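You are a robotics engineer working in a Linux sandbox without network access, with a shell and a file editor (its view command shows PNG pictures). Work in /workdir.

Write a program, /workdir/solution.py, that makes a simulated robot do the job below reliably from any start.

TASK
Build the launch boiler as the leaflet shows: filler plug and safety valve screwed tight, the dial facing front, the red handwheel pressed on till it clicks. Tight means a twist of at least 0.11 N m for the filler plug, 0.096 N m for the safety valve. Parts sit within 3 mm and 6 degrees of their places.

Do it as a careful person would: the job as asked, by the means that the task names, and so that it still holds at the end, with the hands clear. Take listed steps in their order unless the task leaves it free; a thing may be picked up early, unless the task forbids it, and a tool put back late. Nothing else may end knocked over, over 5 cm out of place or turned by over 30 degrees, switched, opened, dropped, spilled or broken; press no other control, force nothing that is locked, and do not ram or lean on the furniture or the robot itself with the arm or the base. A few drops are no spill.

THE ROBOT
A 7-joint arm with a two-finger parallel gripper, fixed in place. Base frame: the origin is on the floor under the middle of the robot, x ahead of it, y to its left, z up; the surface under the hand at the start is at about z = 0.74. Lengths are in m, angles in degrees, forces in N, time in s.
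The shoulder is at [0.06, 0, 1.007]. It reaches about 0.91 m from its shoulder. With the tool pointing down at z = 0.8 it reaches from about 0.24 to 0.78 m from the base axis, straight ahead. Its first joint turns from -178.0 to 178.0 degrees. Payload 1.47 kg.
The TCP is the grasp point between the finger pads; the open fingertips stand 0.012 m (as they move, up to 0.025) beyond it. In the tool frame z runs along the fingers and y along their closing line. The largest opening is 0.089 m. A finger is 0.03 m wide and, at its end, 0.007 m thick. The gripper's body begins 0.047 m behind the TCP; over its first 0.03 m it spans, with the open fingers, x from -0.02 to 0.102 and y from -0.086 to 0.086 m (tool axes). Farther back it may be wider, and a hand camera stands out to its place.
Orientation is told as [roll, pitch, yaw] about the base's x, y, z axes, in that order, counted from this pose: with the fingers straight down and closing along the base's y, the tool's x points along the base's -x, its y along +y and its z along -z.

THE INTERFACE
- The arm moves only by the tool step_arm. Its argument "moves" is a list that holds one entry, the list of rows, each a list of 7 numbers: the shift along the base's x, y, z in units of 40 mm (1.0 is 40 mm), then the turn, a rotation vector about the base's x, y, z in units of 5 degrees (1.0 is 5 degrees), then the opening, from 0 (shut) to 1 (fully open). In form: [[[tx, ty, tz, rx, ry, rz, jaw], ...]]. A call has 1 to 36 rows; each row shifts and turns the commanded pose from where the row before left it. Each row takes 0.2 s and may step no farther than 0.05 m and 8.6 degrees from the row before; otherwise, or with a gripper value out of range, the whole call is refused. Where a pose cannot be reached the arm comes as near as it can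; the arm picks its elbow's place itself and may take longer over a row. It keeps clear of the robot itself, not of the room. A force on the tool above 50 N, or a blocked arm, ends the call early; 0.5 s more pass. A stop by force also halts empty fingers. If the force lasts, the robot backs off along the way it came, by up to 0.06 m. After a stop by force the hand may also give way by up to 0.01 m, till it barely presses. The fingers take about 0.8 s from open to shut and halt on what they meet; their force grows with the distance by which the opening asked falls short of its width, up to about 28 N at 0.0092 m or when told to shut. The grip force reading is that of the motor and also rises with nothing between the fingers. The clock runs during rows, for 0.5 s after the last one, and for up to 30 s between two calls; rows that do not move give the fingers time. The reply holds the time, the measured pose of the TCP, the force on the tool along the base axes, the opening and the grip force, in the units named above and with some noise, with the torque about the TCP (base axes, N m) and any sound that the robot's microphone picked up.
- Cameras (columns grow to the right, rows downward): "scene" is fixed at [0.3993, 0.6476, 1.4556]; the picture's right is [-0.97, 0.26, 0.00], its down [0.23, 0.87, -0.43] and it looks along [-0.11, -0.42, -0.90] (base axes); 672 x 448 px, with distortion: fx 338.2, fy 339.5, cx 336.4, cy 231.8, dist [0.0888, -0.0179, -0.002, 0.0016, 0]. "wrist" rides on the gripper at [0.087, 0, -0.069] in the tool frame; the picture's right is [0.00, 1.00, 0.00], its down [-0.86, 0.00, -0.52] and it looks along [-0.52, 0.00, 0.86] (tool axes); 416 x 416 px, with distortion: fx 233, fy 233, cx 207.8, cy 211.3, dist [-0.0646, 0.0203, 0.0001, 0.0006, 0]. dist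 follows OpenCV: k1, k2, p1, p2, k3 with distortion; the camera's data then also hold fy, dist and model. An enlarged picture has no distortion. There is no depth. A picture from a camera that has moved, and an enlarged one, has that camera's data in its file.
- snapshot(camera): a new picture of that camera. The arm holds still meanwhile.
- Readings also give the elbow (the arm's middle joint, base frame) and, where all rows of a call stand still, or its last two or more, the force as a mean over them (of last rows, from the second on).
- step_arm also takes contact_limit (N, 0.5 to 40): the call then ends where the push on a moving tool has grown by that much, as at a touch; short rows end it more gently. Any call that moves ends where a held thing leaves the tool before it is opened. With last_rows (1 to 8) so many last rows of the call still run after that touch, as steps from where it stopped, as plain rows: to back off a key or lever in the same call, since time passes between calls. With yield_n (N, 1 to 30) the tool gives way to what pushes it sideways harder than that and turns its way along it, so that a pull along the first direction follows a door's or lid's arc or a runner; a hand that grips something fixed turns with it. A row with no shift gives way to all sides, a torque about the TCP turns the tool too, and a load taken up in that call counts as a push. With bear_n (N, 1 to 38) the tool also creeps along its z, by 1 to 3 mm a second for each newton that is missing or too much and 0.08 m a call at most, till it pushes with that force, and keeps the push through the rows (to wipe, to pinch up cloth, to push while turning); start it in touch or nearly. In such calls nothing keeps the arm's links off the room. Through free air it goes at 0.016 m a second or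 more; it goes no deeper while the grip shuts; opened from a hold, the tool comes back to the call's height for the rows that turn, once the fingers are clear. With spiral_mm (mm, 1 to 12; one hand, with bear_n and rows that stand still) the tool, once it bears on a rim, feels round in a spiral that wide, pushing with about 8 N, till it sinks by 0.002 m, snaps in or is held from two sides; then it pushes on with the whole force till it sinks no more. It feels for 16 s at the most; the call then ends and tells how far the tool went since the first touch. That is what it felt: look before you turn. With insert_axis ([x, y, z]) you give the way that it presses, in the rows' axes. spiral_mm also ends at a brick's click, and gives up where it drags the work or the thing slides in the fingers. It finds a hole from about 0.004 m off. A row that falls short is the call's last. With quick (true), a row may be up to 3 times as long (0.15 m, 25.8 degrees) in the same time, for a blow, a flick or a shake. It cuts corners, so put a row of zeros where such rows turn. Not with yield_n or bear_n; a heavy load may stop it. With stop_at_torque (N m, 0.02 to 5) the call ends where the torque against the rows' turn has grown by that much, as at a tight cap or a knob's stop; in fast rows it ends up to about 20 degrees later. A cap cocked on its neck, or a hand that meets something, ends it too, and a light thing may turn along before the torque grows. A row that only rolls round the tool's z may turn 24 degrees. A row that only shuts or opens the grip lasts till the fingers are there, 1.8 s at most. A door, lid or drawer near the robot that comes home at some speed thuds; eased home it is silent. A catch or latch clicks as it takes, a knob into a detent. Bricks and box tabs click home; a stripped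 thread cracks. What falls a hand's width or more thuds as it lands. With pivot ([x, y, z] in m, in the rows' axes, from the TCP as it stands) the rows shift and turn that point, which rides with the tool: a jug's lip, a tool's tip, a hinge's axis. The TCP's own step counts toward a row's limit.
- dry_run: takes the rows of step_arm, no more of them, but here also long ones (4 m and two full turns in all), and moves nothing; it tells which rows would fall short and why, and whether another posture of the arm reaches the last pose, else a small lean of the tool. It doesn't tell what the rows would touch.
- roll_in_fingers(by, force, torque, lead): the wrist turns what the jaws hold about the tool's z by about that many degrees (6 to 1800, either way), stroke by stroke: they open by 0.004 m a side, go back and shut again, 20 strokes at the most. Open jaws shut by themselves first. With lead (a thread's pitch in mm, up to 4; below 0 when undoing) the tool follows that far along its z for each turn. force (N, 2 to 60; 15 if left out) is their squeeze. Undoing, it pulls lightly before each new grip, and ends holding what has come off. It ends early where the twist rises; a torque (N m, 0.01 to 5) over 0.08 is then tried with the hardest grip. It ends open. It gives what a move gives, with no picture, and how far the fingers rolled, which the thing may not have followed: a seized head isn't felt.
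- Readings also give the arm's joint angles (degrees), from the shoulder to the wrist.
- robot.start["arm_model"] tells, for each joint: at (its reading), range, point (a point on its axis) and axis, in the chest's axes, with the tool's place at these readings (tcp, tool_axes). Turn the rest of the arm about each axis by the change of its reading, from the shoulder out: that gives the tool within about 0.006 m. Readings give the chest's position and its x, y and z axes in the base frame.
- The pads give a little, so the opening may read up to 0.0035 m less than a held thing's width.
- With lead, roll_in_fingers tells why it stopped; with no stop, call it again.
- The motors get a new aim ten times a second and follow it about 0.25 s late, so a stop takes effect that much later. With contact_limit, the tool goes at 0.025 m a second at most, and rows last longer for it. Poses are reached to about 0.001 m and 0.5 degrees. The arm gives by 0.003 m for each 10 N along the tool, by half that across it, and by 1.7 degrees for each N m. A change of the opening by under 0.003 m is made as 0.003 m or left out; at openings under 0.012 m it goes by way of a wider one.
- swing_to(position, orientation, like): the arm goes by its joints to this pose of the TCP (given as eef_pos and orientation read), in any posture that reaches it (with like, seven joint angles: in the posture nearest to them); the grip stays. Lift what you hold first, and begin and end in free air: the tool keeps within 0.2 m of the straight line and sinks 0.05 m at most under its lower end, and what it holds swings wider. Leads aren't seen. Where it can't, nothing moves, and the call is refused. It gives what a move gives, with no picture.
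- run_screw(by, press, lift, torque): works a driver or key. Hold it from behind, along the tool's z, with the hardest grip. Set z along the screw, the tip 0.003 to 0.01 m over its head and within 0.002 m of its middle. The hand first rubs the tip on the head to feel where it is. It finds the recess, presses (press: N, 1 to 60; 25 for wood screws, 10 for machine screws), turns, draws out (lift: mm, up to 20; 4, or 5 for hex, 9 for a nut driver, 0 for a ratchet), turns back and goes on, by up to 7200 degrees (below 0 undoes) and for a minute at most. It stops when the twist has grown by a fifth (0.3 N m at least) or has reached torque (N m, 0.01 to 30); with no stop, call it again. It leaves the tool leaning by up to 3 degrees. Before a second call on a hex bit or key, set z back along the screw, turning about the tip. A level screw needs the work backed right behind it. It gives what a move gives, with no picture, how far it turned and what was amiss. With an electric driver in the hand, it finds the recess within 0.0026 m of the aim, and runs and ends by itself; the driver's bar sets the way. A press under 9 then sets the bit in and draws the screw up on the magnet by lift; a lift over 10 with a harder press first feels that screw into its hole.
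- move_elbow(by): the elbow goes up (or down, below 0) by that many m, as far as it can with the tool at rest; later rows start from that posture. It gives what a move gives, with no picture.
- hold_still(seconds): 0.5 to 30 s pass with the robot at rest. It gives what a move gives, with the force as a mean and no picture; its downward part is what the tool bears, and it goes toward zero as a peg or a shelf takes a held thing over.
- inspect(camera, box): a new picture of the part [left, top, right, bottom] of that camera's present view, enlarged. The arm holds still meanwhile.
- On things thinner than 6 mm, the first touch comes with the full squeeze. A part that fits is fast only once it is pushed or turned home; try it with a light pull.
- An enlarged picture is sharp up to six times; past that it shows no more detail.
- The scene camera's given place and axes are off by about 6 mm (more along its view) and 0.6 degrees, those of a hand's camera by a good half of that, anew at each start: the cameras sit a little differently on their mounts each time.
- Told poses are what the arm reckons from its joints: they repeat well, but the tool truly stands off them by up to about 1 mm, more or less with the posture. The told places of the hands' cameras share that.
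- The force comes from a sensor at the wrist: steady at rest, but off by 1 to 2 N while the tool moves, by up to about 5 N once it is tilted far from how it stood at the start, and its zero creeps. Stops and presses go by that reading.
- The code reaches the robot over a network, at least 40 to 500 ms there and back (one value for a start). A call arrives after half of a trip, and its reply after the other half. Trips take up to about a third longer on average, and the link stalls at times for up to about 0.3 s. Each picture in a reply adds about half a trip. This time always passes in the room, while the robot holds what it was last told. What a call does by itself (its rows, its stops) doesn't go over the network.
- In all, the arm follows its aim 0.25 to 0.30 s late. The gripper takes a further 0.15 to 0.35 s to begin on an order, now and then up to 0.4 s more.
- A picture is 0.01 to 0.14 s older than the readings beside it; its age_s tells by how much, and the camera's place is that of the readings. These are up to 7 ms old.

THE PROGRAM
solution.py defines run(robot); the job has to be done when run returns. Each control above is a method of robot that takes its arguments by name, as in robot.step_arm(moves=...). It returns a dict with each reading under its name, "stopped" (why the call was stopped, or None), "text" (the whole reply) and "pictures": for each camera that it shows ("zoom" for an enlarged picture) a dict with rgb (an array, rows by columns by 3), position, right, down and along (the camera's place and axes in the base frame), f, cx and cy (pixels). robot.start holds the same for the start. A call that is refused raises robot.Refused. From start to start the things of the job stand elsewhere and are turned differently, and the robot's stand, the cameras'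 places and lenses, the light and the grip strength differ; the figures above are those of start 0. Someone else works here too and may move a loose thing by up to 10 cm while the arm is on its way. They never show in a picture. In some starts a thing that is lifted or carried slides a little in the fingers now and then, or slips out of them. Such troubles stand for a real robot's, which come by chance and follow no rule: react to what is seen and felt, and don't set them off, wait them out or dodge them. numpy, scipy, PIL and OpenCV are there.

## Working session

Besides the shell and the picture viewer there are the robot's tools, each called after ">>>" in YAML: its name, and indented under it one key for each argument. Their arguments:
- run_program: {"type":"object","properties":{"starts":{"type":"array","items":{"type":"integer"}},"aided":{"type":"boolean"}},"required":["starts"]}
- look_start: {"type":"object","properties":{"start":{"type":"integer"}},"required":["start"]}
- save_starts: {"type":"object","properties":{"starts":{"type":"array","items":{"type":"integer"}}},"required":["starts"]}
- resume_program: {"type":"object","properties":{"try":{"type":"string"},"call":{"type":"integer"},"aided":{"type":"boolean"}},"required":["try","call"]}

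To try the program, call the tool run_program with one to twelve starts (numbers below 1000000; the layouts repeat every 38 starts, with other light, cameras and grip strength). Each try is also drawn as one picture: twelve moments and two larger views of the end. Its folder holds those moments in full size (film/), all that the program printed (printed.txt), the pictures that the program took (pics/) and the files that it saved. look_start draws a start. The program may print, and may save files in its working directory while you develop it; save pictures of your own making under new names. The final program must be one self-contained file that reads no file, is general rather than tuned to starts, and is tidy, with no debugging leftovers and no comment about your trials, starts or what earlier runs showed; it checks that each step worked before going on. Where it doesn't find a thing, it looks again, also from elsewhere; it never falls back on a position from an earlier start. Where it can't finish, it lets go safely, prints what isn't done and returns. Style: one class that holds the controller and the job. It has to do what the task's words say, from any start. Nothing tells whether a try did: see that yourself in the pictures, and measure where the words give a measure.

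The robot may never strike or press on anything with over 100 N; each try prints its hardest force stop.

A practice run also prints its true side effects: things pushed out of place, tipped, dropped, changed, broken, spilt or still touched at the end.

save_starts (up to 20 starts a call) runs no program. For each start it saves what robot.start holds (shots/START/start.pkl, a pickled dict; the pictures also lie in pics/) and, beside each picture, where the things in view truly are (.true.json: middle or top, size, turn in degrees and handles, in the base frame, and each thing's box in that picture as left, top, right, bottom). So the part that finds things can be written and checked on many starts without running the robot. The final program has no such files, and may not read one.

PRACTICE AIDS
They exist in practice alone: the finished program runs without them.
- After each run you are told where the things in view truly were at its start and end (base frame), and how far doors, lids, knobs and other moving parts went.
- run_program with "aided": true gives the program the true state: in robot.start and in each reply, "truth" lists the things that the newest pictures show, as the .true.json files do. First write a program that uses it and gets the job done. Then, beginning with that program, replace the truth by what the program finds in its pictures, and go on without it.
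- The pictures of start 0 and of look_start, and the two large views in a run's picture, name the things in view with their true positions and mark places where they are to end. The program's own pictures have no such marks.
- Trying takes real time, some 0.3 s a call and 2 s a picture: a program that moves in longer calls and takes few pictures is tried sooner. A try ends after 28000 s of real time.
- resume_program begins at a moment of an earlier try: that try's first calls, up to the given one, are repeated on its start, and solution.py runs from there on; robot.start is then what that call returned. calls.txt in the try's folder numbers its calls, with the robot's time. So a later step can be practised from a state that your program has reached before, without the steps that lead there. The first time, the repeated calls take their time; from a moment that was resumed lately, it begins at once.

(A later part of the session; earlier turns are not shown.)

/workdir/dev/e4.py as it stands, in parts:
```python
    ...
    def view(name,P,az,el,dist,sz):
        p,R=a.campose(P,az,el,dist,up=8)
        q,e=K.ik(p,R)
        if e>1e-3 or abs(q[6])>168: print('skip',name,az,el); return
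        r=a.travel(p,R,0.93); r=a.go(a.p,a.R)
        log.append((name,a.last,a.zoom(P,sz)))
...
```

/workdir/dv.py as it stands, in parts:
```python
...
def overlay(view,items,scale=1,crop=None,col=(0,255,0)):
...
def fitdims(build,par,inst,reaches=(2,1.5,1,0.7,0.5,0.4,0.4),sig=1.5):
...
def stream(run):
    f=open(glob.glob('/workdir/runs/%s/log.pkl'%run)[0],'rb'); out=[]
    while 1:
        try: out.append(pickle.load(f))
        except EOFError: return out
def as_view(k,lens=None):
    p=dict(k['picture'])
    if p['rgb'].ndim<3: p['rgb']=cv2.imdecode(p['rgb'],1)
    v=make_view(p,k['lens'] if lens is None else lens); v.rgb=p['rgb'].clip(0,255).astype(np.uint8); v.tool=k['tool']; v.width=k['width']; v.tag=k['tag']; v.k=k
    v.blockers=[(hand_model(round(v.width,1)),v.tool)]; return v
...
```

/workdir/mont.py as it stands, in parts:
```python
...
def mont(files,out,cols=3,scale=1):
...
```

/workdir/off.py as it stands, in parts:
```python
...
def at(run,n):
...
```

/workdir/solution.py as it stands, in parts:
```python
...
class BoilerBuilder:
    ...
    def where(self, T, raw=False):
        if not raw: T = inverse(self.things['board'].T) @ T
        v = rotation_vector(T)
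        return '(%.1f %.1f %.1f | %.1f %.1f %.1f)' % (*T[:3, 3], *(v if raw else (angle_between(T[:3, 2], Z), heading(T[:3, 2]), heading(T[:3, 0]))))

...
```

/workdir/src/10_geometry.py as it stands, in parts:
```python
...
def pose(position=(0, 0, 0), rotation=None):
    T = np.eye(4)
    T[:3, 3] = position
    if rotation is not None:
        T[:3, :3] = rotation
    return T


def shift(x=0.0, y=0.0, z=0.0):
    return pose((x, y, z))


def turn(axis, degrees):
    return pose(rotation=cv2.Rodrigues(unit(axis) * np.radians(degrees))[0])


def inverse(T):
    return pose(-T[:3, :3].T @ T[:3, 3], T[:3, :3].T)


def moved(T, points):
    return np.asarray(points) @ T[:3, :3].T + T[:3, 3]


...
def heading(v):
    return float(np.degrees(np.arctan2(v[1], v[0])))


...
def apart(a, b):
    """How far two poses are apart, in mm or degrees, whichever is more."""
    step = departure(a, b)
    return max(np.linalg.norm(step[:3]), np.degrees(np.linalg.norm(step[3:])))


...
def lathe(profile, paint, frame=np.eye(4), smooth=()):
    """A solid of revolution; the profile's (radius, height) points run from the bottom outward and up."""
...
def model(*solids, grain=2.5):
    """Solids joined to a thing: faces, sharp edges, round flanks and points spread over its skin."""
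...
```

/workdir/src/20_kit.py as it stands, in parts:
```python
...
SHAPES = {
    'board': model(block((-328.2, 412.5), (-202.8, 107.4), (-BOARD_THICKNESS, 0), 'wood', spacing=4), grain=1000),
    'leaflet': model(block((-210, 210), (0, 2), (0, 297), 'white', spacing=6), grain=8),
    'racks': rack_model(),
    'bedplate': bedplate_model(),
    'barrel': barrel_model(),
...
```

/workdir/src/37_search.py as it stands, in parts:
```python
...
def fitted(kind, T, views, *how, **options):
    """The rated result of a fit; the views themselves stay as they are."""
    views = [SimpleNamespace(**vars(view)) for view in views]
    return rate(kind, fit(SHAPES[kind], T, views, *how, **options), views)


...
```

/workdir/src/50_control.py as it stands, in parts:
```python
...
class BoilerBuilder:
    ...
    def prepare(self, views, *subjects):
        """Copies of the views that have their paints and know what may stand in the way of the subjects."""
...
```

```bash
cd /workdir && cat > slips.py <<'E'
import glob,re,os
for d in sorted(glob.glob('runs/0*_start*')):
    f=d+'/log.txt' if os.path.exists(d+'/log.txt') else d+'/printed.txt'
    if not os.path.exists(f): continue
    L=open(f).read().split('\n'); n=sum('] grip w' in l for l in L)
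    out=[]
    for i,l in enumerate(L):
        if 'slipped out' in l and l[0]!='[':
            g=[x for x in L[:i] if '] grip w' in x][-1:]; h=[x for x in L[:i] if '] hover' in x][-1:]; s=[x for x in L[max(0,i-3):i] if 'stopped:' in x]
            fo=[x for x in L[i:i+90] if '] found' in x][:1]
            out.append('   %s | %s | %s | %s | %s'%(l[4:-27],g and g[0][:24],h and h[0].split('hover')[1][:24],s and s[0][:48],fo and fo[0].split('found')[1][:60]))
    if n>3: print(d,n,'picks',*out,sep='\n' if out else ' ') if out else print(d,n,'picks')
E
python slips.py; python - <<'E'
from off import *
b=at('019_start80',64)
ims=[]
for n in (63,64,66):
    v=b.view(n); k=b.S[n]
    items=[(SHAPES['saddle'],k['tool']@k['held'][1] if k['held'] else k['things']['saddle 2'])]
    im=overlay(v,items); ims.append(cv2.resize(im,None,fx=480/im.shape[0],fy=480/im.shape[0]))
ims2=[]
for n in (205,206,207,211):
    v=b.view(n); k=b.S[n]; ims2.append(cv2.resize(v.rgb[...,::-1],(360,360)))
mont(ims+ims2,'v/a.png',4)
E
cut -c1-200 runs/019_start80/log.txt | sed -n '/done saddle 1/,/done saddle 2/p' | grep -v lower
```

```text
runs/015_start19
13
picks
   burner | [88 158s p29] grip w30.0 |  (-129.5 -189.3 0.3 | 0. | [91 162s p29] stopped: stopped in row 4: the hel |  burner (-124.9 -191.4 1.0 | 1.7 -2.1 69.5) s0.62 i0.57 o0.0
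   burner | [122 233s p36] grip w30. |  (-125.2 -191.7 1.2 | 0. | [125 239s p36] stopped: stopped in row 12: the h |  burner (-73.9 -83.0 7.1 | 9.5 -90.9 -149.4) s0.66 i0.69 o0.
runs/015_start23 19 picks
runs/018_start0
20
picks
   separator top | [782 1691s p143] grip w1 |  (283.5 -100.0 0.9 | 0.2 | [785 1696s p143] stopped: stopped in row 8: the  |  separator top (245.7 -58.9 0.8 | 0.6 -78.0 42.6) s0.72 i0.9
runs/018_start2 19 picks
runs/018_start20
20
picks
   saddle 1 | [208 400s p50] grip w11. |  (-158.2 39.3 0.6 | 0.1  | [211 406s p50] stopped: stopped in row 9: the he |  saddle (-107.2 36.4 6.3 | 81.9 -180.0 175.9) s0.84 i0.71 o0
runs/018_start23
20
picks
   burner | [91 175s p29] grip w30.0 |  (-170.0 -180.3 0.5 | 0. | [94 184s p29] stopped: stopped in row 25: the he |  burner (-82.3 -63.9 13.6 | 18.9 -104.8 69.5) s0.67 i0.74 o0
runs/018_start25 18 picks
runs/018_start33 14 picks
runs/018_start4
13
picks
   valve | [575 1090s p117] grip w1 |  (202.6 -82.6 8.3 | 89.8 | [576 1091s p117] stopped: stopped in row 5: the  |  valve (202.7 -82.0 7.1 | 88.1 16.2 106.1) s0.61 i0.90 o0.06
runs/018_start5
22
picks
   plug | [443 844s p92] grip w22. |  (-130.1 -140.0 1.1 | 0. | [445 847s p92] stopped: stopped in row 3: the he |  plug (-129.9 -139.8 -0.4 | 4.1 -5.4 50.0) s0.84 i0.69 o0.06
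   separator top | [809 1711s p161] grip w1 |  (134.0 109.1 -1.7 | 42. | [812 1717s p161] stopped: stopped in row 7: the  |  separator top (135.1 177.8 -2.7 | 38.6 -107.6 33.7) s0.63 i
runs/019_start107 22 picks
runs/019_start111 24 picks
runs/019_start76
6
picks
   shield 1 | [303 532s p69] grip w4.1 |  (-243.1 -50.2 0.4 | 1.9 | [306 537s p69] stopped: stopped in row 6: the he | []
runs/019_start77
17
picks
   bend | [924 1816s p168] grip w6 |  (296.5 -165.5 0.2 | 0.8 | [927 1824s p168] stopped: stopped in row 22: the |  bend (321.6 -30.1 6.5 | 91.3 173.1 -96.9) s0.53 i0.62 o0.03
runs/019_start80 34 picks
runs/019_start81
20
picks
   burner | [88 136s p29] grip w29.9 |  (-341.2 -145.0 -3.5 | 1 | [89 138s p29] stopped: stopped in row 5: the hel |  burner (-339.3 -142.9 -2.3 | 20.9 -177.4 109.3) s0.70 i0.91
runs/019_start93
17
picks
   plug | [720 1433s p138] grip w2 |  (176.4 -123.7 11.4 | 90 | [723 1438s p138] stopped: stopped in row 5: the  |  plug (-6.0 -132.5 10.1 | 87.8 88.4 1.0) s0.45 i0.23 o0.07
runs/019_start95 9 picks
[237 420s p57] == done saddle 1 cpu 54
[243 437s p60] located saddle 2 (-216.0 40.1 -1.6 | 0.0 -82.8 -0.1) s0.90 i0.81 o0.03 moved 1.6
[243 437s p60] plan saddle 2 final cost 0.9 pitch 0 w12 open 25/25 tip [-0. 21. 27.] lean 0 0
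[247 448s p61] hover (-216.2 40.1 -1.4 | 0.1 -118.7 -0.3) s0.81 last 0.65
[255 460s p61] grip w12.0 of 12.0 27.5 [-0.7  0.3  0. ] [0.2 0.1]
[259 467s p62] in hand s0.63 (0.0 0.6 -0.1 | 0.2 0.0 -0.3)
[260 467s p63] assembly [0.3 0.2 0.2] yaw -0.00 bedplate [0. 0. 0.] s0.54 n433
[286 502s p63] STUCK (-0.0 4.8 13.0 | 0.5 0.0 0.2) [-0.7 -0.4  5.3]
[290 508s p64] in hand s0.61 (0.1 -0.1 0.2 | -0.1 0.0 0.1)
[291 508s p65] assembly [-0.5 -0.6  0.1] yaw -0.00 bedplate [ 0. -0.  0.] s0.53 n443
[313 538s p65] STUCK (-0.0 0.5 13.2 | 0.0 -0.2 -0.1) [ 0.7 -1.6  5.5]
[317 544s p66] in hand s0.58 (-0.0 -0.0 -0.1 | 0.1 -0.0 0.0)
[318 544s p67] assembly [-0.1  0.1 -0.3] yaw -0.01 bedplate [-0. -0. -0.] s0.55 n441
[355 608s p67] STUCK (-0.1 -1.5 13.3 | -0.1 0.3 0.3) [-0.7 -0.3  5.4]
[359 614s p68] in hand s0.57 (0.0 -0.1 0.0 | -0.0 -0.0 0.0)
[360 614s p69] assembly [-0.   0.   0.1] yaw -0.00 bedplate [-0.  0.  0.] s0.54 n471
[399 682s p69] STUCK (0.7 -3.2 12.4 | 0.3 -0.1 -0.0) [0.3 0.9 4.4]
the saddle 2 did not go in
[404 690s p70] in hand s0.78 (-0.2 0.0 -1.8 | 0.9 -11.5 -0.5)
[405 692s p70] stopped: stopped in row 6: the force on the tool changed by as much as was asked; the commanded pose now lies on the row's line, as far along as the tool got [-0.6  0.2 -2.2]
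[431 735s p73] located saddle 2 (-212.8 39.9 12.3 | 97.8 174.5 1.2) s0.98 i0.74 o0.08 moved 48.8
[431 735s p73] plan saddle 2 via cost 8.0 pitch -82 w72 open 85/85 tip [-3.3 -0.  17.3] lean 15 77
[434 744s p74] hover (-212.8 39.6 13.6 | 97.5 174.5 -2.4) s0.91 last 0.78
[442 756s p74] grip w72.0 of 72.0 27.8 [-0.7  0.7 -0.2] [-0.3 -0.1]
[444 759s p74] travel: no clear way 620.3 [ 76.  58. -19.  55.   3.  75. -66.] 0
[448 771s p75] in hand s0.86 (2.4 -0.1 -0.0 | 0.1 1.6 -0.1)
[474 819s p78] located saddle 2 (352.8 -101.2 -1.3 | 0.2 136.4 134.7) s0.89 i0.88 o0.05 moved 3.0
[474 819s p78] plan saddle 2 final cost 0.8 pitch 0 w72 open 85/85 tip [-0.  0. 27.] lean 0 0
[478 834s p79] hover (352.2 -101.0 -0.1 | 0.2 -168.5 134.6) s0.80 last 0.75
[486 846s p79] grip w72.0 of 72.0 28.1 [-0.4  0.5 -0.4] [-0.7  0.1]
[491 861s p80] in hand s0.84 (-0.4 -0.2 2.0 | 0.0 -0.0 0.1)
[492 861s p81] assembly [ 1.5 -0.8 -0.5] yaw 0.03 bedplate [ 0.  0. -0.] s0.57 n638
[520 898s p81] STUCK (-0.8 -1.1 7.7 | 0.2 -0.1 -0.1) [0.7 1.2 5.3]
[524 903s p82] in hand s0.84 (-0.5 0.1 7.8 | -0.1 -0.1 0.1)
[525 903s p83] assembly [-0.2 -0.1 -0.2] yaw -0.03 bedplate [-0. -0. -0.] s0.50 n640
[527 905s p84] in hand s0.85 (-0.1 0.0 -0.0 | 0.0 0.0 0.1)
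[528 905s p85] assembly [ 0.2 -0.4 -0.2] yaw 0.01 bedplate [ 0. -0. -0.] s0.59 n717
[543 926s p85] seated (-0.4 -0.2 0.2 | 0.2 -0.2 0.2) [-0.3  0.2  3.3]
[551 946s p86] assembly [-0.6  1.4  0.1] yaw 0.02 bedplate [-0.  0.  0.] s0.62 n471
[552 946s p87] sits saddle 2 (-0.1 0.1 -0.5 | -0.0 -0.4 0.7) s0.73 n263
[552 946s p87] == done saddle 2 cpu 66
[2384 4542s p799] == done saddle 1 cpu 345
the wheel could not be put in its place
not done: wheel
```

View /workdir/v/a.png

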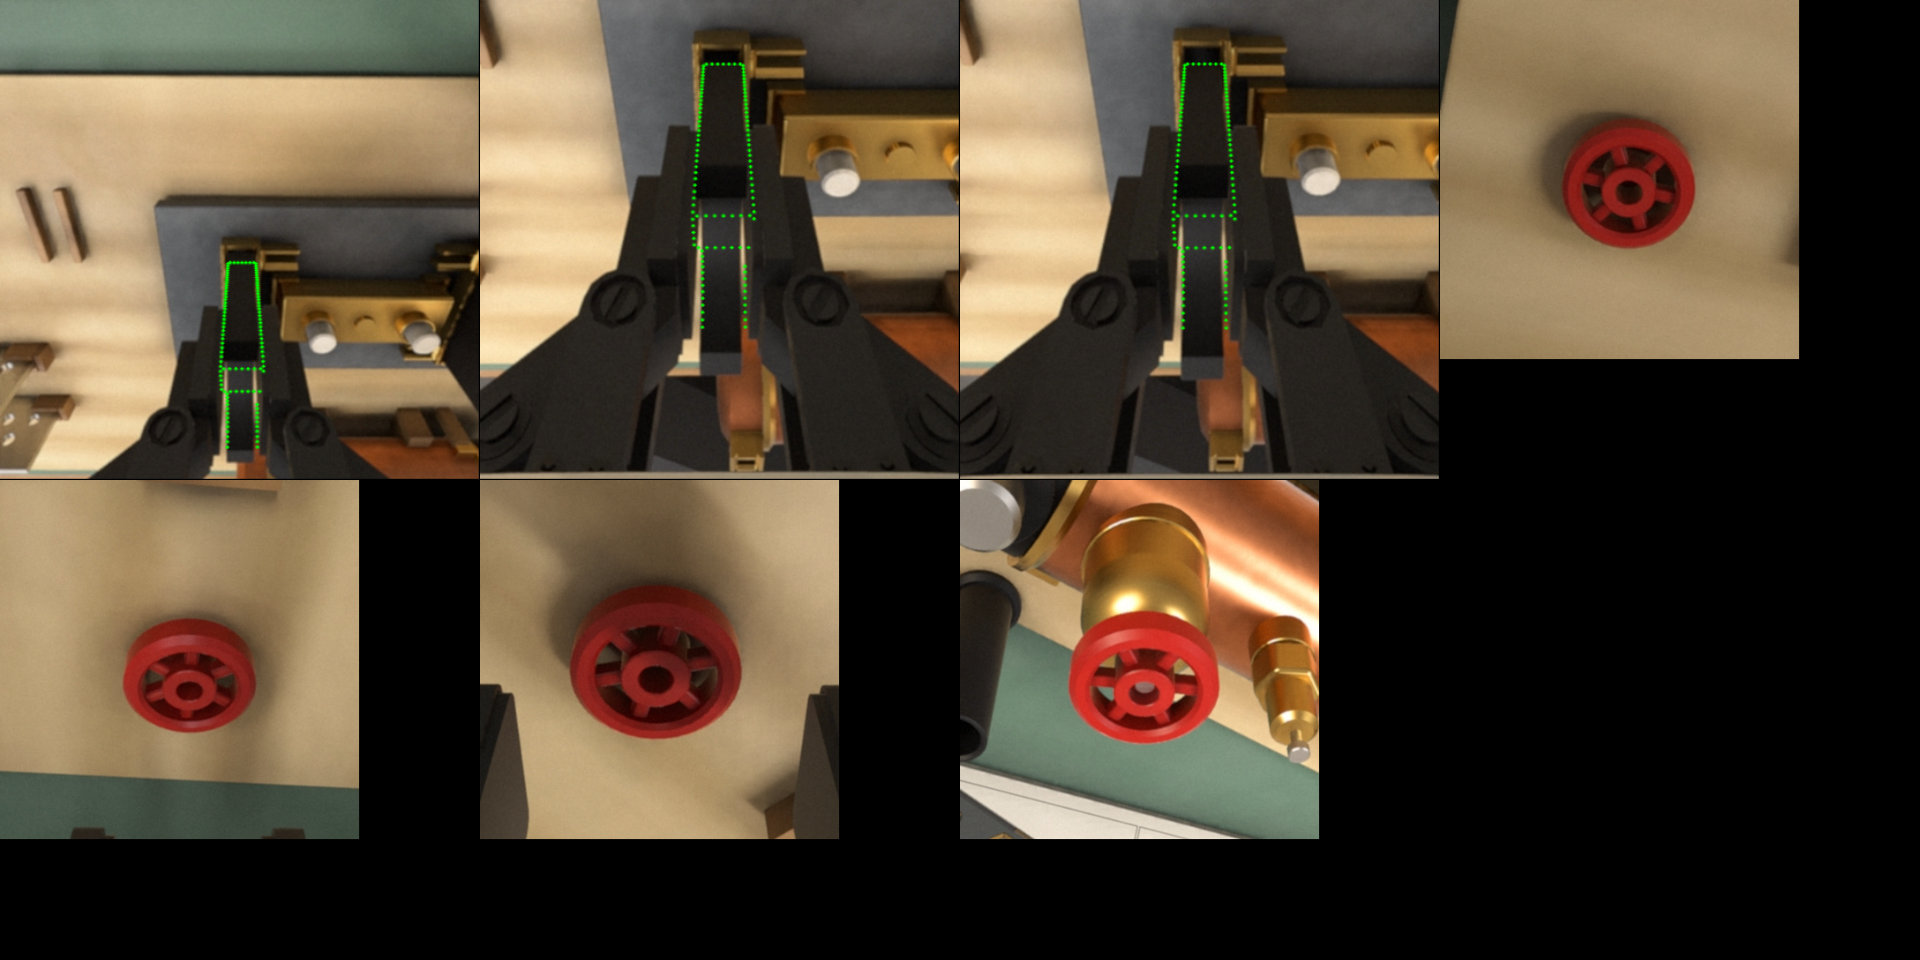

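```bash
cd /workdir && cat > m12.py <<'E'
from off import *
inst=[]; ims=[]
for run in ('019_start80','019_start77','018_start23','018_start25','018_start5'):
    S=stream(run); d=S[-1]; K=[k for k in S if 'picture' in k and k['tag']=='wheel']
    i=next(i for i,k in enumerate(K) if k['held']); T=K[i-1]['things']['wheel']; B=K[i]['things']['board']
    vs=[as_view(k,d['lens']) for k in K[i-3:i]]
    for v in vs: v.play=0.5
    print(run,(inverse(B)@T)[:3,3],T[2,2]); T=pose((*T[:2,3],B[2,3]))
    inst.append([T,vs,(2,2,1e-2,.1,.1,.1)])
def build(p): return model(lathe([(p.ri,0),(p.ro-p.c,0),(p.ro,p.c),(p.ro,p.h-p.c),(p.ro-p.c,p.h),(p.ri,p.h),(p.ri,0)],'red',smooth=(6,)),lathe([(p.hole,p.hb),(p.hub,p.hb),(p.hub,p.hh),(p.hole,p.hh),(p.hole,p.hb)],'red',smooth=(4,)))
sh=fitdims(build,dict(ri=11.5,ro=16,c=1.5,h=10.5,hole=3,hub=6.3,hh=10.5,hb=0),inst,sig=2)
for T,vs,_ in inst[:3]:
    for v in vs[:3]: ims.append(overlay(v,[(sh,T)],crop=(T[:3,3]+Z*5,24,400)))
mont(ims[:8],'v/a.png',4)
E
python m12.py
```

```text
019_start80 [364.   -22.99  11.87] -0.9999778735825529
019_start77 [363.18 -22.61  12.39] -0.9999987536986319
018_start23 [425.22 109.03   3.51] -0.8986257311165209
018_start25 [358.72  -9.2   12.22] -0.9999963859276245
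018_start5 [364.   -23.72   3.43] 0.9999865469485266
ri=11.4 ro=16.0 c=1.3 h=10.4 hole=3.1 hub=6.6 hh=10.6 hb=0.4? | sup [0.77, 0.87, 0.39, 0.86, 0.85]
```

View /workdir/v/a.png

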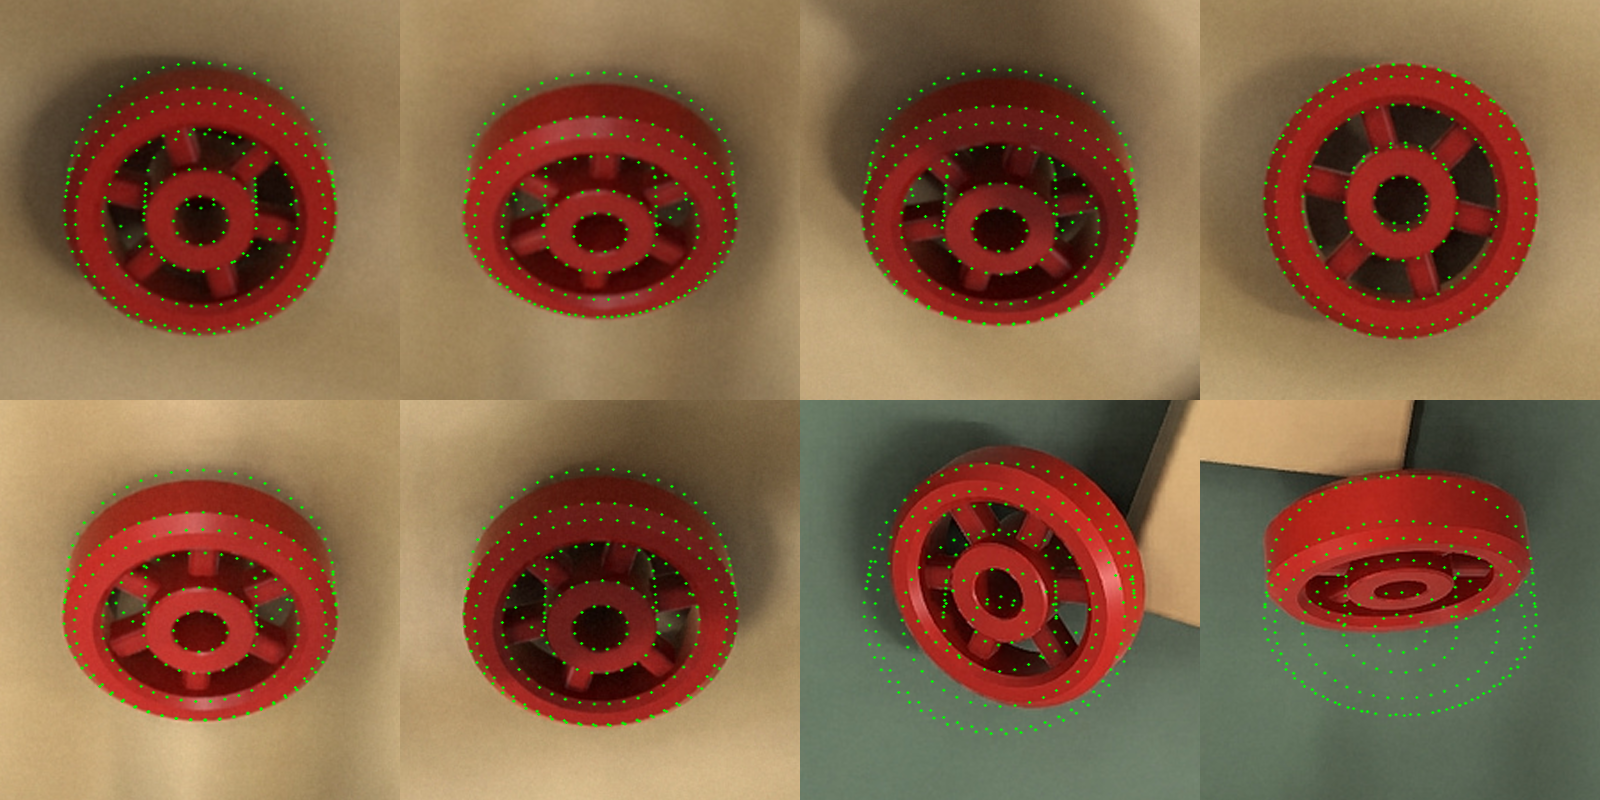

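```bash
cd /workdir && python - <<'E'
s=open('m12.py').read()
s=s.replace(",'018_start23'","").replace("lathe([(p.ri,0),(p.ro-p.c,0),(p.ro,p.c),(p.ro,p.h-p.c),(p.ro-p.c,p.h),(p.ri,p.h),(p.ri,0)],'red',smooth=(6,))","lathe([(p.ri,p.b),(p.ro-p.c,p.b),(p.ro,p.b+p.c),(p.ro,p.h-p.c),(p.ro-p.c,p.h),(p.ri+p.d,p.h),(p.ri,p.h-p.d),(p.ri,p.b)],'red',smooth=(7,))").replace("dict(ri=11.5,","dict(b=2,d=1.2,ri=11.3,")
open('m12.py','w').write(s)
E
python m12.py; python - <<'E'
import sys; sys.path.insert(0,'/workdir')
import os; os.chdir('/workdir')
from off import *
ims=[cv2.imread('v/a.png')[:400]]
row=[]
for run in ('018_start23','018_start2','018_start20','018_start0'):
    S=stream(run); d=S[-1]; K=[k for k in S if 'picture' in k and k['tag']=='wheel']
    i=next(i for i,k in enumerate(K) if k['held']); T=K[i-1]['things']['wheel']
    row.append(overlay(as_view(K[i-2],d['lens']),[],crop=(moved(T,(0,0,5)),24,400)))
cv2.imwrite('v/a.png',np.vstack(ims+[np.hstack(row)]))
E
```

```text
019_start80 [364.   -22.99  11.87] -0.9999778735825529
019_start77 [363.18 -22.61  12.39] -0.9999987536986319
018_start25 [358.72  -9.2   12.22] -0.9999963859276245
018_start5 [364.   -23.72   3.43] 0.9999865469485266
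b=1.7 d=1.0 ri=11.5 ro=16.0 c=1.5 h=10.6 hole=3.1 hub=6.6 hh=10.5 hb=-0.1? | sup [0.84, 0.91, 0.91, 0.9]
```

View /workdir/v/a.png

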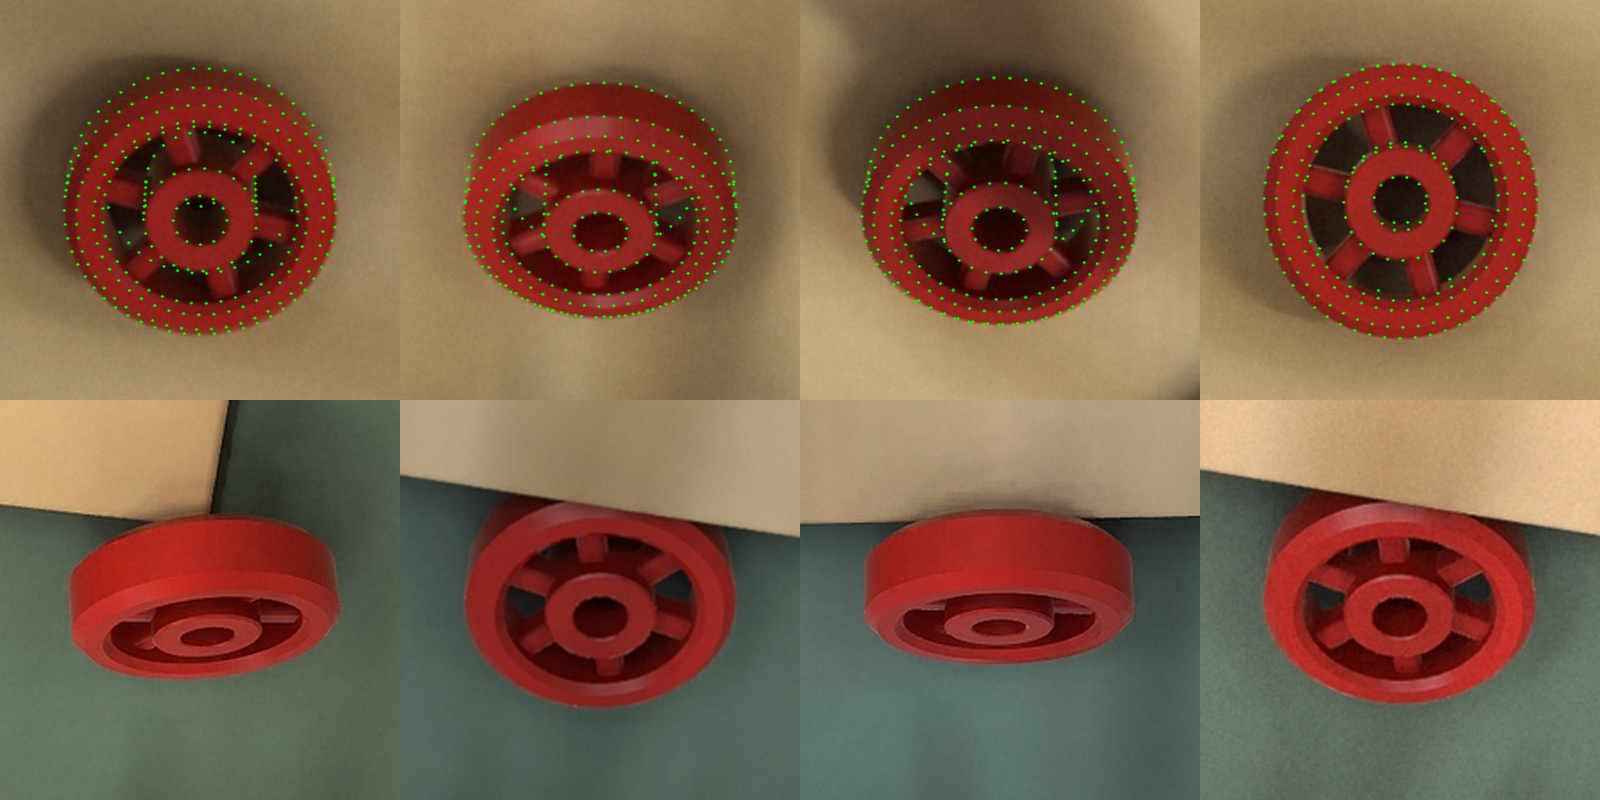

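```bash
cd /workdir && grep 'found wick' runs/019_start77/log.txt; python - <<'E'
from off import *
b=at('019_start77',34)
ims=[]
for n in (34,35,36,37):
    v=b.view(n); k=b.S[n]; T=k['things']['wick 1']
    ims.append(overlay(v,[(SHAPES['wick'],T)],crop=(T[:3,3],90 if n==34 else 30,450)))
mont(ims,'v/a.png',4)
E
cat > t22.py <<'E'
from off import *
for run in sorted(glob.glob('runs/%s'%sys.argv[1])):
    S=[k for k in stream(run[5:]) if 'picture' in k]; prev=None; out=[]
    b=at(run[5:],S[30]['n'])
    for k in S:
        if not k['held']: prev=None; continue
        name,grip=k['held']
        if prev==name: continue
        prev=name
        for n,T in k['things'].items(): b.things[n].T=T
        part=b.held=b.things[name]; part.grip=grip; v=as_view(k); b.tool=k['tool']
        c=moved(grip,part.shape.middle); part.contact=np.array([0,0,min(c[2],18)])
        T, own = b.tool @ part.grip, b.prepare([v], part)
        pads = b.tool @ pose(part.contact) @ turn(Y, heading(-b.tool[2, [2, 0]]))
        def best(slides, reaches, give):
            fits = [fitted(part.kind, pads @ slide @ inverse(pads) @ T, own, reaches, give, pads) for slide in slides]
            return max(fits, key=lambda one: one.support - 0.008 * apart(pads, one.T @ inverse(T) @ pads))
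        one = best([shift(0, y, z) for y in (0, -0.8, 0.8) for z in (0, 3, 6, 9)], (1.5, 1, 0.7, 0.5), (0.5, 0.7, 1, 0.7, 0.3, 0.7))
        two = best([shift(z=z) @ turn(Y, pitch) for z in (0, 6) for pitch in (-5,5, -12, 12, -22, 22)], (4, 2.5, 1.5, 1, 0.7, 0.5), (1, 0.7, 4, 1, 10, 1))
        w=lambda o: 's%.2f %s'%(o.support,b.where(inverse(pads)@o.T@inverse(T)@pads,1))
        if two.support>one.support+0.04: print(run[5:],k['n'],name,'c',c.round(0),w(one),w(two),flush=True)
E
(python t22.py '018_start*' > /tmp/a.txt &  python t22.py '019_start*' > /tmp/b.txt; wait); cat /tmp/a.txt /tmp/b.txt
```

```text
[74 74s p25] found wick (-222.5 -208.7 -6.2 | 85.6 -90.1 -62.3) s0.60 i0.68 o0.03
[74 74s p25] found wick (-107.3 -93.7 16.1 | 178.9 -147.7 90.0) s0.62 i0.67 o0.07
[140 234s p40] found wick (-286.3 -220.9 -5.1 | 88.2 -142.3 128.8) s0.68 i0.78 o0.03
018_start0 37 wick 1 c [-12.   0.  25.] s0.83 (-0.1 0.1 -0.4 | 0.0 -0.0 -0.0) s0.88 (0.1 0.1 -0.6 | 0.0 0.1 -0.0)
018_start0 101 valve c [ 0.  0. 19.] s0.73 (-0.0 -0.1 -0.2 | -0.0 -0.0 0.0) s0.81 (-0.1 -0.1 -0.4 | -0.2 -1.1 0.1)
018_start0 158 bend c [-15.   0.  19.] s0.68 (-0.0 -0.8 -0.0 | 0.1 -0.0 0.1) s0.84 (-0.1 -0.7 -1.0 | -0.1 -5.5 0.2)
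018_start0 171 funnel c [18.  0. 21.] s0.85 (-0.1 -0.3 -0.7 | -0.1 0.0 0.0) s0.89 (-0.8 -0.1 -1.1 | -0.2 0.3 -0.1)
018_start0 176 funnel c [-0.  0. 34.] s0.82 (0.1 -0.1 -0.1 | -0.0 0.0 -0.0) s0.87 (-0.1 -0.1 0.6 | -0.1 1.0 0.0)
018_start2 83 barrel c [-0.  0. 11.] s0.67 (0.1 -0.1 -0.0 | 0.2 -0.0 0.1) s0.72 (0.8 0.1 -0.2 | 0.1 0.6 0.1)
018_start2 113 dome c [ 6. -0. 21.] s0.65 (-0.1 0.0 0.5 | 0.0 0.0 -0.0) s0.70 (-0.0 0.0 0.7 | 0.0 0.4 -0.0)
018_start20 93 plug c [-0.  0. 26.] s0.84 (-0.2 -0.3 -0.8 | -0.0 -0.0 -0.0) s0.92 (-0.6 0.2 -0.4 | -0.1 -0.7 0.0)
018_start20 102 valve c [-0.  0. 20.] s0.77 (-0.2 -0.1 2.0 | 0.2 0.0 -0.0) s0.82 (0.0 0.1 1.2 | -0.1 -1.2 0.0)
018_start20 155 bend c [-15.   0.  19.] s0.59 (0.0 -0.5 -0.0 | 0.1 -0.0 -0.0) s0.76 (-0.1 0.5 -0.6 | 0.3 -4.5 0.3)
018_start23 65 saddle 2 c [ 0. -0. 32.] s0.85 (-0.2 0.3 -0.6 | 0.4 0.0 0.0) s0.89 (-0.5 0.2 -0.0 | 0.7 -1.7 0.1)
018_start23 140 dial c [-0.  0. 19.] s0.78 (-0.1 0.1 -0.5 | 0.1 0.0 0.1) s0.83 (-0.1 0.1 -0.8 | 0.1 -1.0 0.2)
018_start23 156 separator c [ 1.  0. 25.] s0.91 (-0.2 0.0 -0.6 | 0.4 0.1 -0.0) s0.95 (-0.6 0.0 -0.3 | 0.3 0.8 0.0)
018_start23 170 bend c [-15.   0.  18.] s0.64 (-0.0 -0.5 -0.1 | 0.1 -0.0 -0.0) s0.82 (-0.1 -0.4 0.4 | -0.2 -6.6 -0.1)
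018_start33 37 wick 1 c [-0.  0. 25.] s0.56 (0.0 -0.6 0.0 | 0.0 -0.0 -0.0) s0.90 (-0.1 0.3 -1.8 | -0.0 -0.3 -0.0)
018_start33 66 saddle 2 c [-9. -0. 31.] s0.74 (-0.1 -0.1 -0.0 | 0.0 0.0 0.0) s0.85 (0.3 -0.1 2.1 | 0.8 7.8 -0.2)
018_start33 128 valve c [12.  0. 22.] s0.60 (0.1 -0.1 -0.1 | -0.0 -0.0 -0.0) s0.72 (0.3 -0.0 1.4 | -0.0 -2.4 -0.0)
018_start4 74 shield 1 c [-0.  0. 25.] s0.82 (0.0 1.1 0.1 | -0.5 -0.0 -0.8) s0.97 (0.0 1.0 1.6 | -0.5 6.8 -0.6)
018_start4 85 shield 2 c [ 0.  0. 25.] s0.79 (0.0 1.1 0.1 | -0.5 -0.0 -0.7) s0.88 (0.0 0.9 1.8 | -0.4 7.4 -0.6)
018_start5 176 bend c [-14.   0.  20.] s0.65 (-0.1 0.4 -0.1 | 0.1 -0.0 0.0) s0.79 (-0.2 0.3 0.4 | 0.4 -5.6 0.1)
018_start5 194 funnel top c [-8.  0. 20.] s0.80 (0.0 0.1 -0.8 | 0.0 0.0 0.1) s0.87 (0.5 0.2 -1.1 | -0.0 1.3 0.4)
019_start107 30 burner c [ 0.  0. 22.] s0.74 (-0.5 -0.2 -0.1 | 0.1 0.1 -0.2) s0.81 (-1.1 -0.1 0.3 | -0.0 0.4 -0.2)
019_start107 54 saddle 1 c [-0. -0. 20.] s0.80 (-0.1 -0.4 -0.2 | -0.1 0.0 -0.0) s0.93 (-1.3 -0.0 2.2 | -0.2 1.2 -0.0)
019_start107 62 saddle 2 c [-21.  -0.  23.] s0.89 (-0.0 -0.3 -0.1 | 0.0 0.0 -0.1) s0.98 (-0.7 0.0 0.1 | 0.1 -0.6 -0.2)
019_start107 86 barrel c [0. 0. 9.] s0.57 (0.1 -0.1 -0.6 | 0.4 0.0 0.1) s0.68 (-0.6 -0.0 -1.3 | 0.3 -0.0 0.2)
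019_start111 38 wick 1 c [-8.  0. 26.] s0.63 (0.1 0.7 0.5 | 0.0 0.0 0.0) s0.94 (0.3 0.1 1.5 | -0.1 -0.7 -0.0)
019_start111 43 wick 1 c [-0.  0. 25.] s0.90 (0.2 0.2 0.7 | -0.0 0.0 -0.0) s0.94 (0.2 0.3 0.7 | -0.1 1.8 0.0)
019_start77 117 valve c [-20.   0.  23.] s0.69 (-0.2 0.4 0.5 | 0.1 -0.0 -0.0) s0.73 (0.0 0.3 0.5 | 0.1 -1.6 0.0)
019_start80 30 burner c [ 0.  0. 20.] s0.68 (-0.1 -0.0 2.3 | -0.0 0.0 0.0) s0.78 (-0.1 -0.1 1.9 | -0.2 -0.6 0.0)
019_start80 38 wick 1 c [ 0.  0. 25.] s0.83 (0.2 0.4 0.9 | -0.0 0.0 0.0) s0.93 (0.6 0.2 0.7 | -0.2 1.3 -0.0)
019_start80 46 wick 2 c [ 0.  0. 25.] s0.86 (-0.0 0.3 -0.1 | -0.0 0.0 0.0) s0.97 (0.1 0.2 -0.3 | -0.1 1.6 -0.0)
019_start80 54 saddle 1 c [21. -0. 23.] s0.80 (-0.2 -0.2 0.2 | -0.1 0.0 0.1) s0.85 (0.6 0.0 6.3 | -0.3 4.5 0.0)
019_start80 75 saddle 2 c [12. -0. 20.] s0.36 (0.0 -1.2 0.4 | -0.1 -0.0 -0.1) s0.90 (2.9 -0.1 0.2 | 0.0 1.2 -0.0)
019_start80 116 plug c [ 0.  0. 26.] s0.78 (-0.2 0.4 -0.8 | 0.0 0.0 0.0) s0.83 (-0.4 0.1 -0.8 | 0.3 -0.7 0.0)
019_start80 165 valve c [20.  0. 23.] s0.48 (-0.1 -0.8 -0.2 | 0.0 0.0 -0.0) s0.80 (-1.4 -0.3 2.7 | 0.2 1.5 -0.6)
019_start80 178 valve c [-8.  0. 27.] s0.50 (-0.0 -0.6 -0.3 | 0.1 -0.0 -0.0) s0.60 (-0.1 -0.4 -1.2 | -0.0 1.1 0.1)
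019_start80 200 dial c [-0.  0. 19.] s0.70 (-0.1 0.3 -0.2 | -0.1 -0.0 0.0) s0.75 (-0.2 0.2 1.9 | 0.3 -4.6 -0.1)
019_start80 217 separator c [-0.  0. 25.] s0.68 (0.1 -0.1 5.5 | 0.1 0.1 -0.0) s0.88 (1.0 -0.1 4.2 | 0.2 0.5 0.0)
019_start80 243 funnel c [-3.  0. 34.] s0.70 (0.0 -0.2 2.9 | 0.2 -0.0 0.0) s0.77 (0.7 -0.1 1.3 | 0.5 -1.0 0.0)
019_start80 253 funnel top c [-16.   0.  20.] s0.83 (-0.1 0.1 2.6 | -0.0 0.0 0.0) s0.93 (-0.9 0.1 1.4 | 0.3 1.1 0.0)
019_start81 175 plug c [-2.  0. 24.] s0.85 (-0.2 0.2 -0.2 | -0.0 0.0 -0.0) s0.93 (-1.0 0.4 1.4 | -0.0 1.3 -0.0)
019_start81 182 plug c [ 0.  0. 23.] s0.91 (-0.2 -0.1 -0.6 | 0.0 -0.0 -0.0) s0.96 (-0.4 0.3 -0.4 | 0.1 -0.7 0.0)
019_start81 189 plug c [-0.  0. 24.] s0.89 (-0.1 -0.0 -0.1 | 0.0 0.0 0.0) s0.94 (-0.3 0.3 0.3 | 0.1 0.2 0.0)
019_start93 30 burner c [ 6.  0. 16.] s0.72 (0.2 0.6 2.9 | 0.1 -0.0 -0.3) s0.87 (0.6 0.2 2.5 | -0.1 -2.9 0.1)
019_start93 91 barrel c [0. 0. 8.] s0.73 (-0.3 0.1 -0.1 | 0.1 0.1 0.2) s0.79 (-0.5 0.1 0.1 | 0.2 0.4 0.2)
019_start93 111 plug c [14. -0. 21.] s0.94 (-0.1 0.5 0.3 | 0.1 -0.0 0.0) s1.00 (-0.0 0.0 -0.2 | -0.0 -2.9 -0.0)
019_start93 132 plug c [14. -0. 20.] s0.85 (-0.0 0.1 0.1 | -0.0 -0.0 -0.0) s0.95 (-0.0 0.1 0.8 | -0.0 3.6 -0.0)
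019_start95 30 burner c [-0.  0. 21.] s0.44 (0.0 -0.2 0.2 | -0.0 0.0 -0.1) s0.69 (-1.2 -0.2 -1.4 | -0.1 -1.6 0.0)
```

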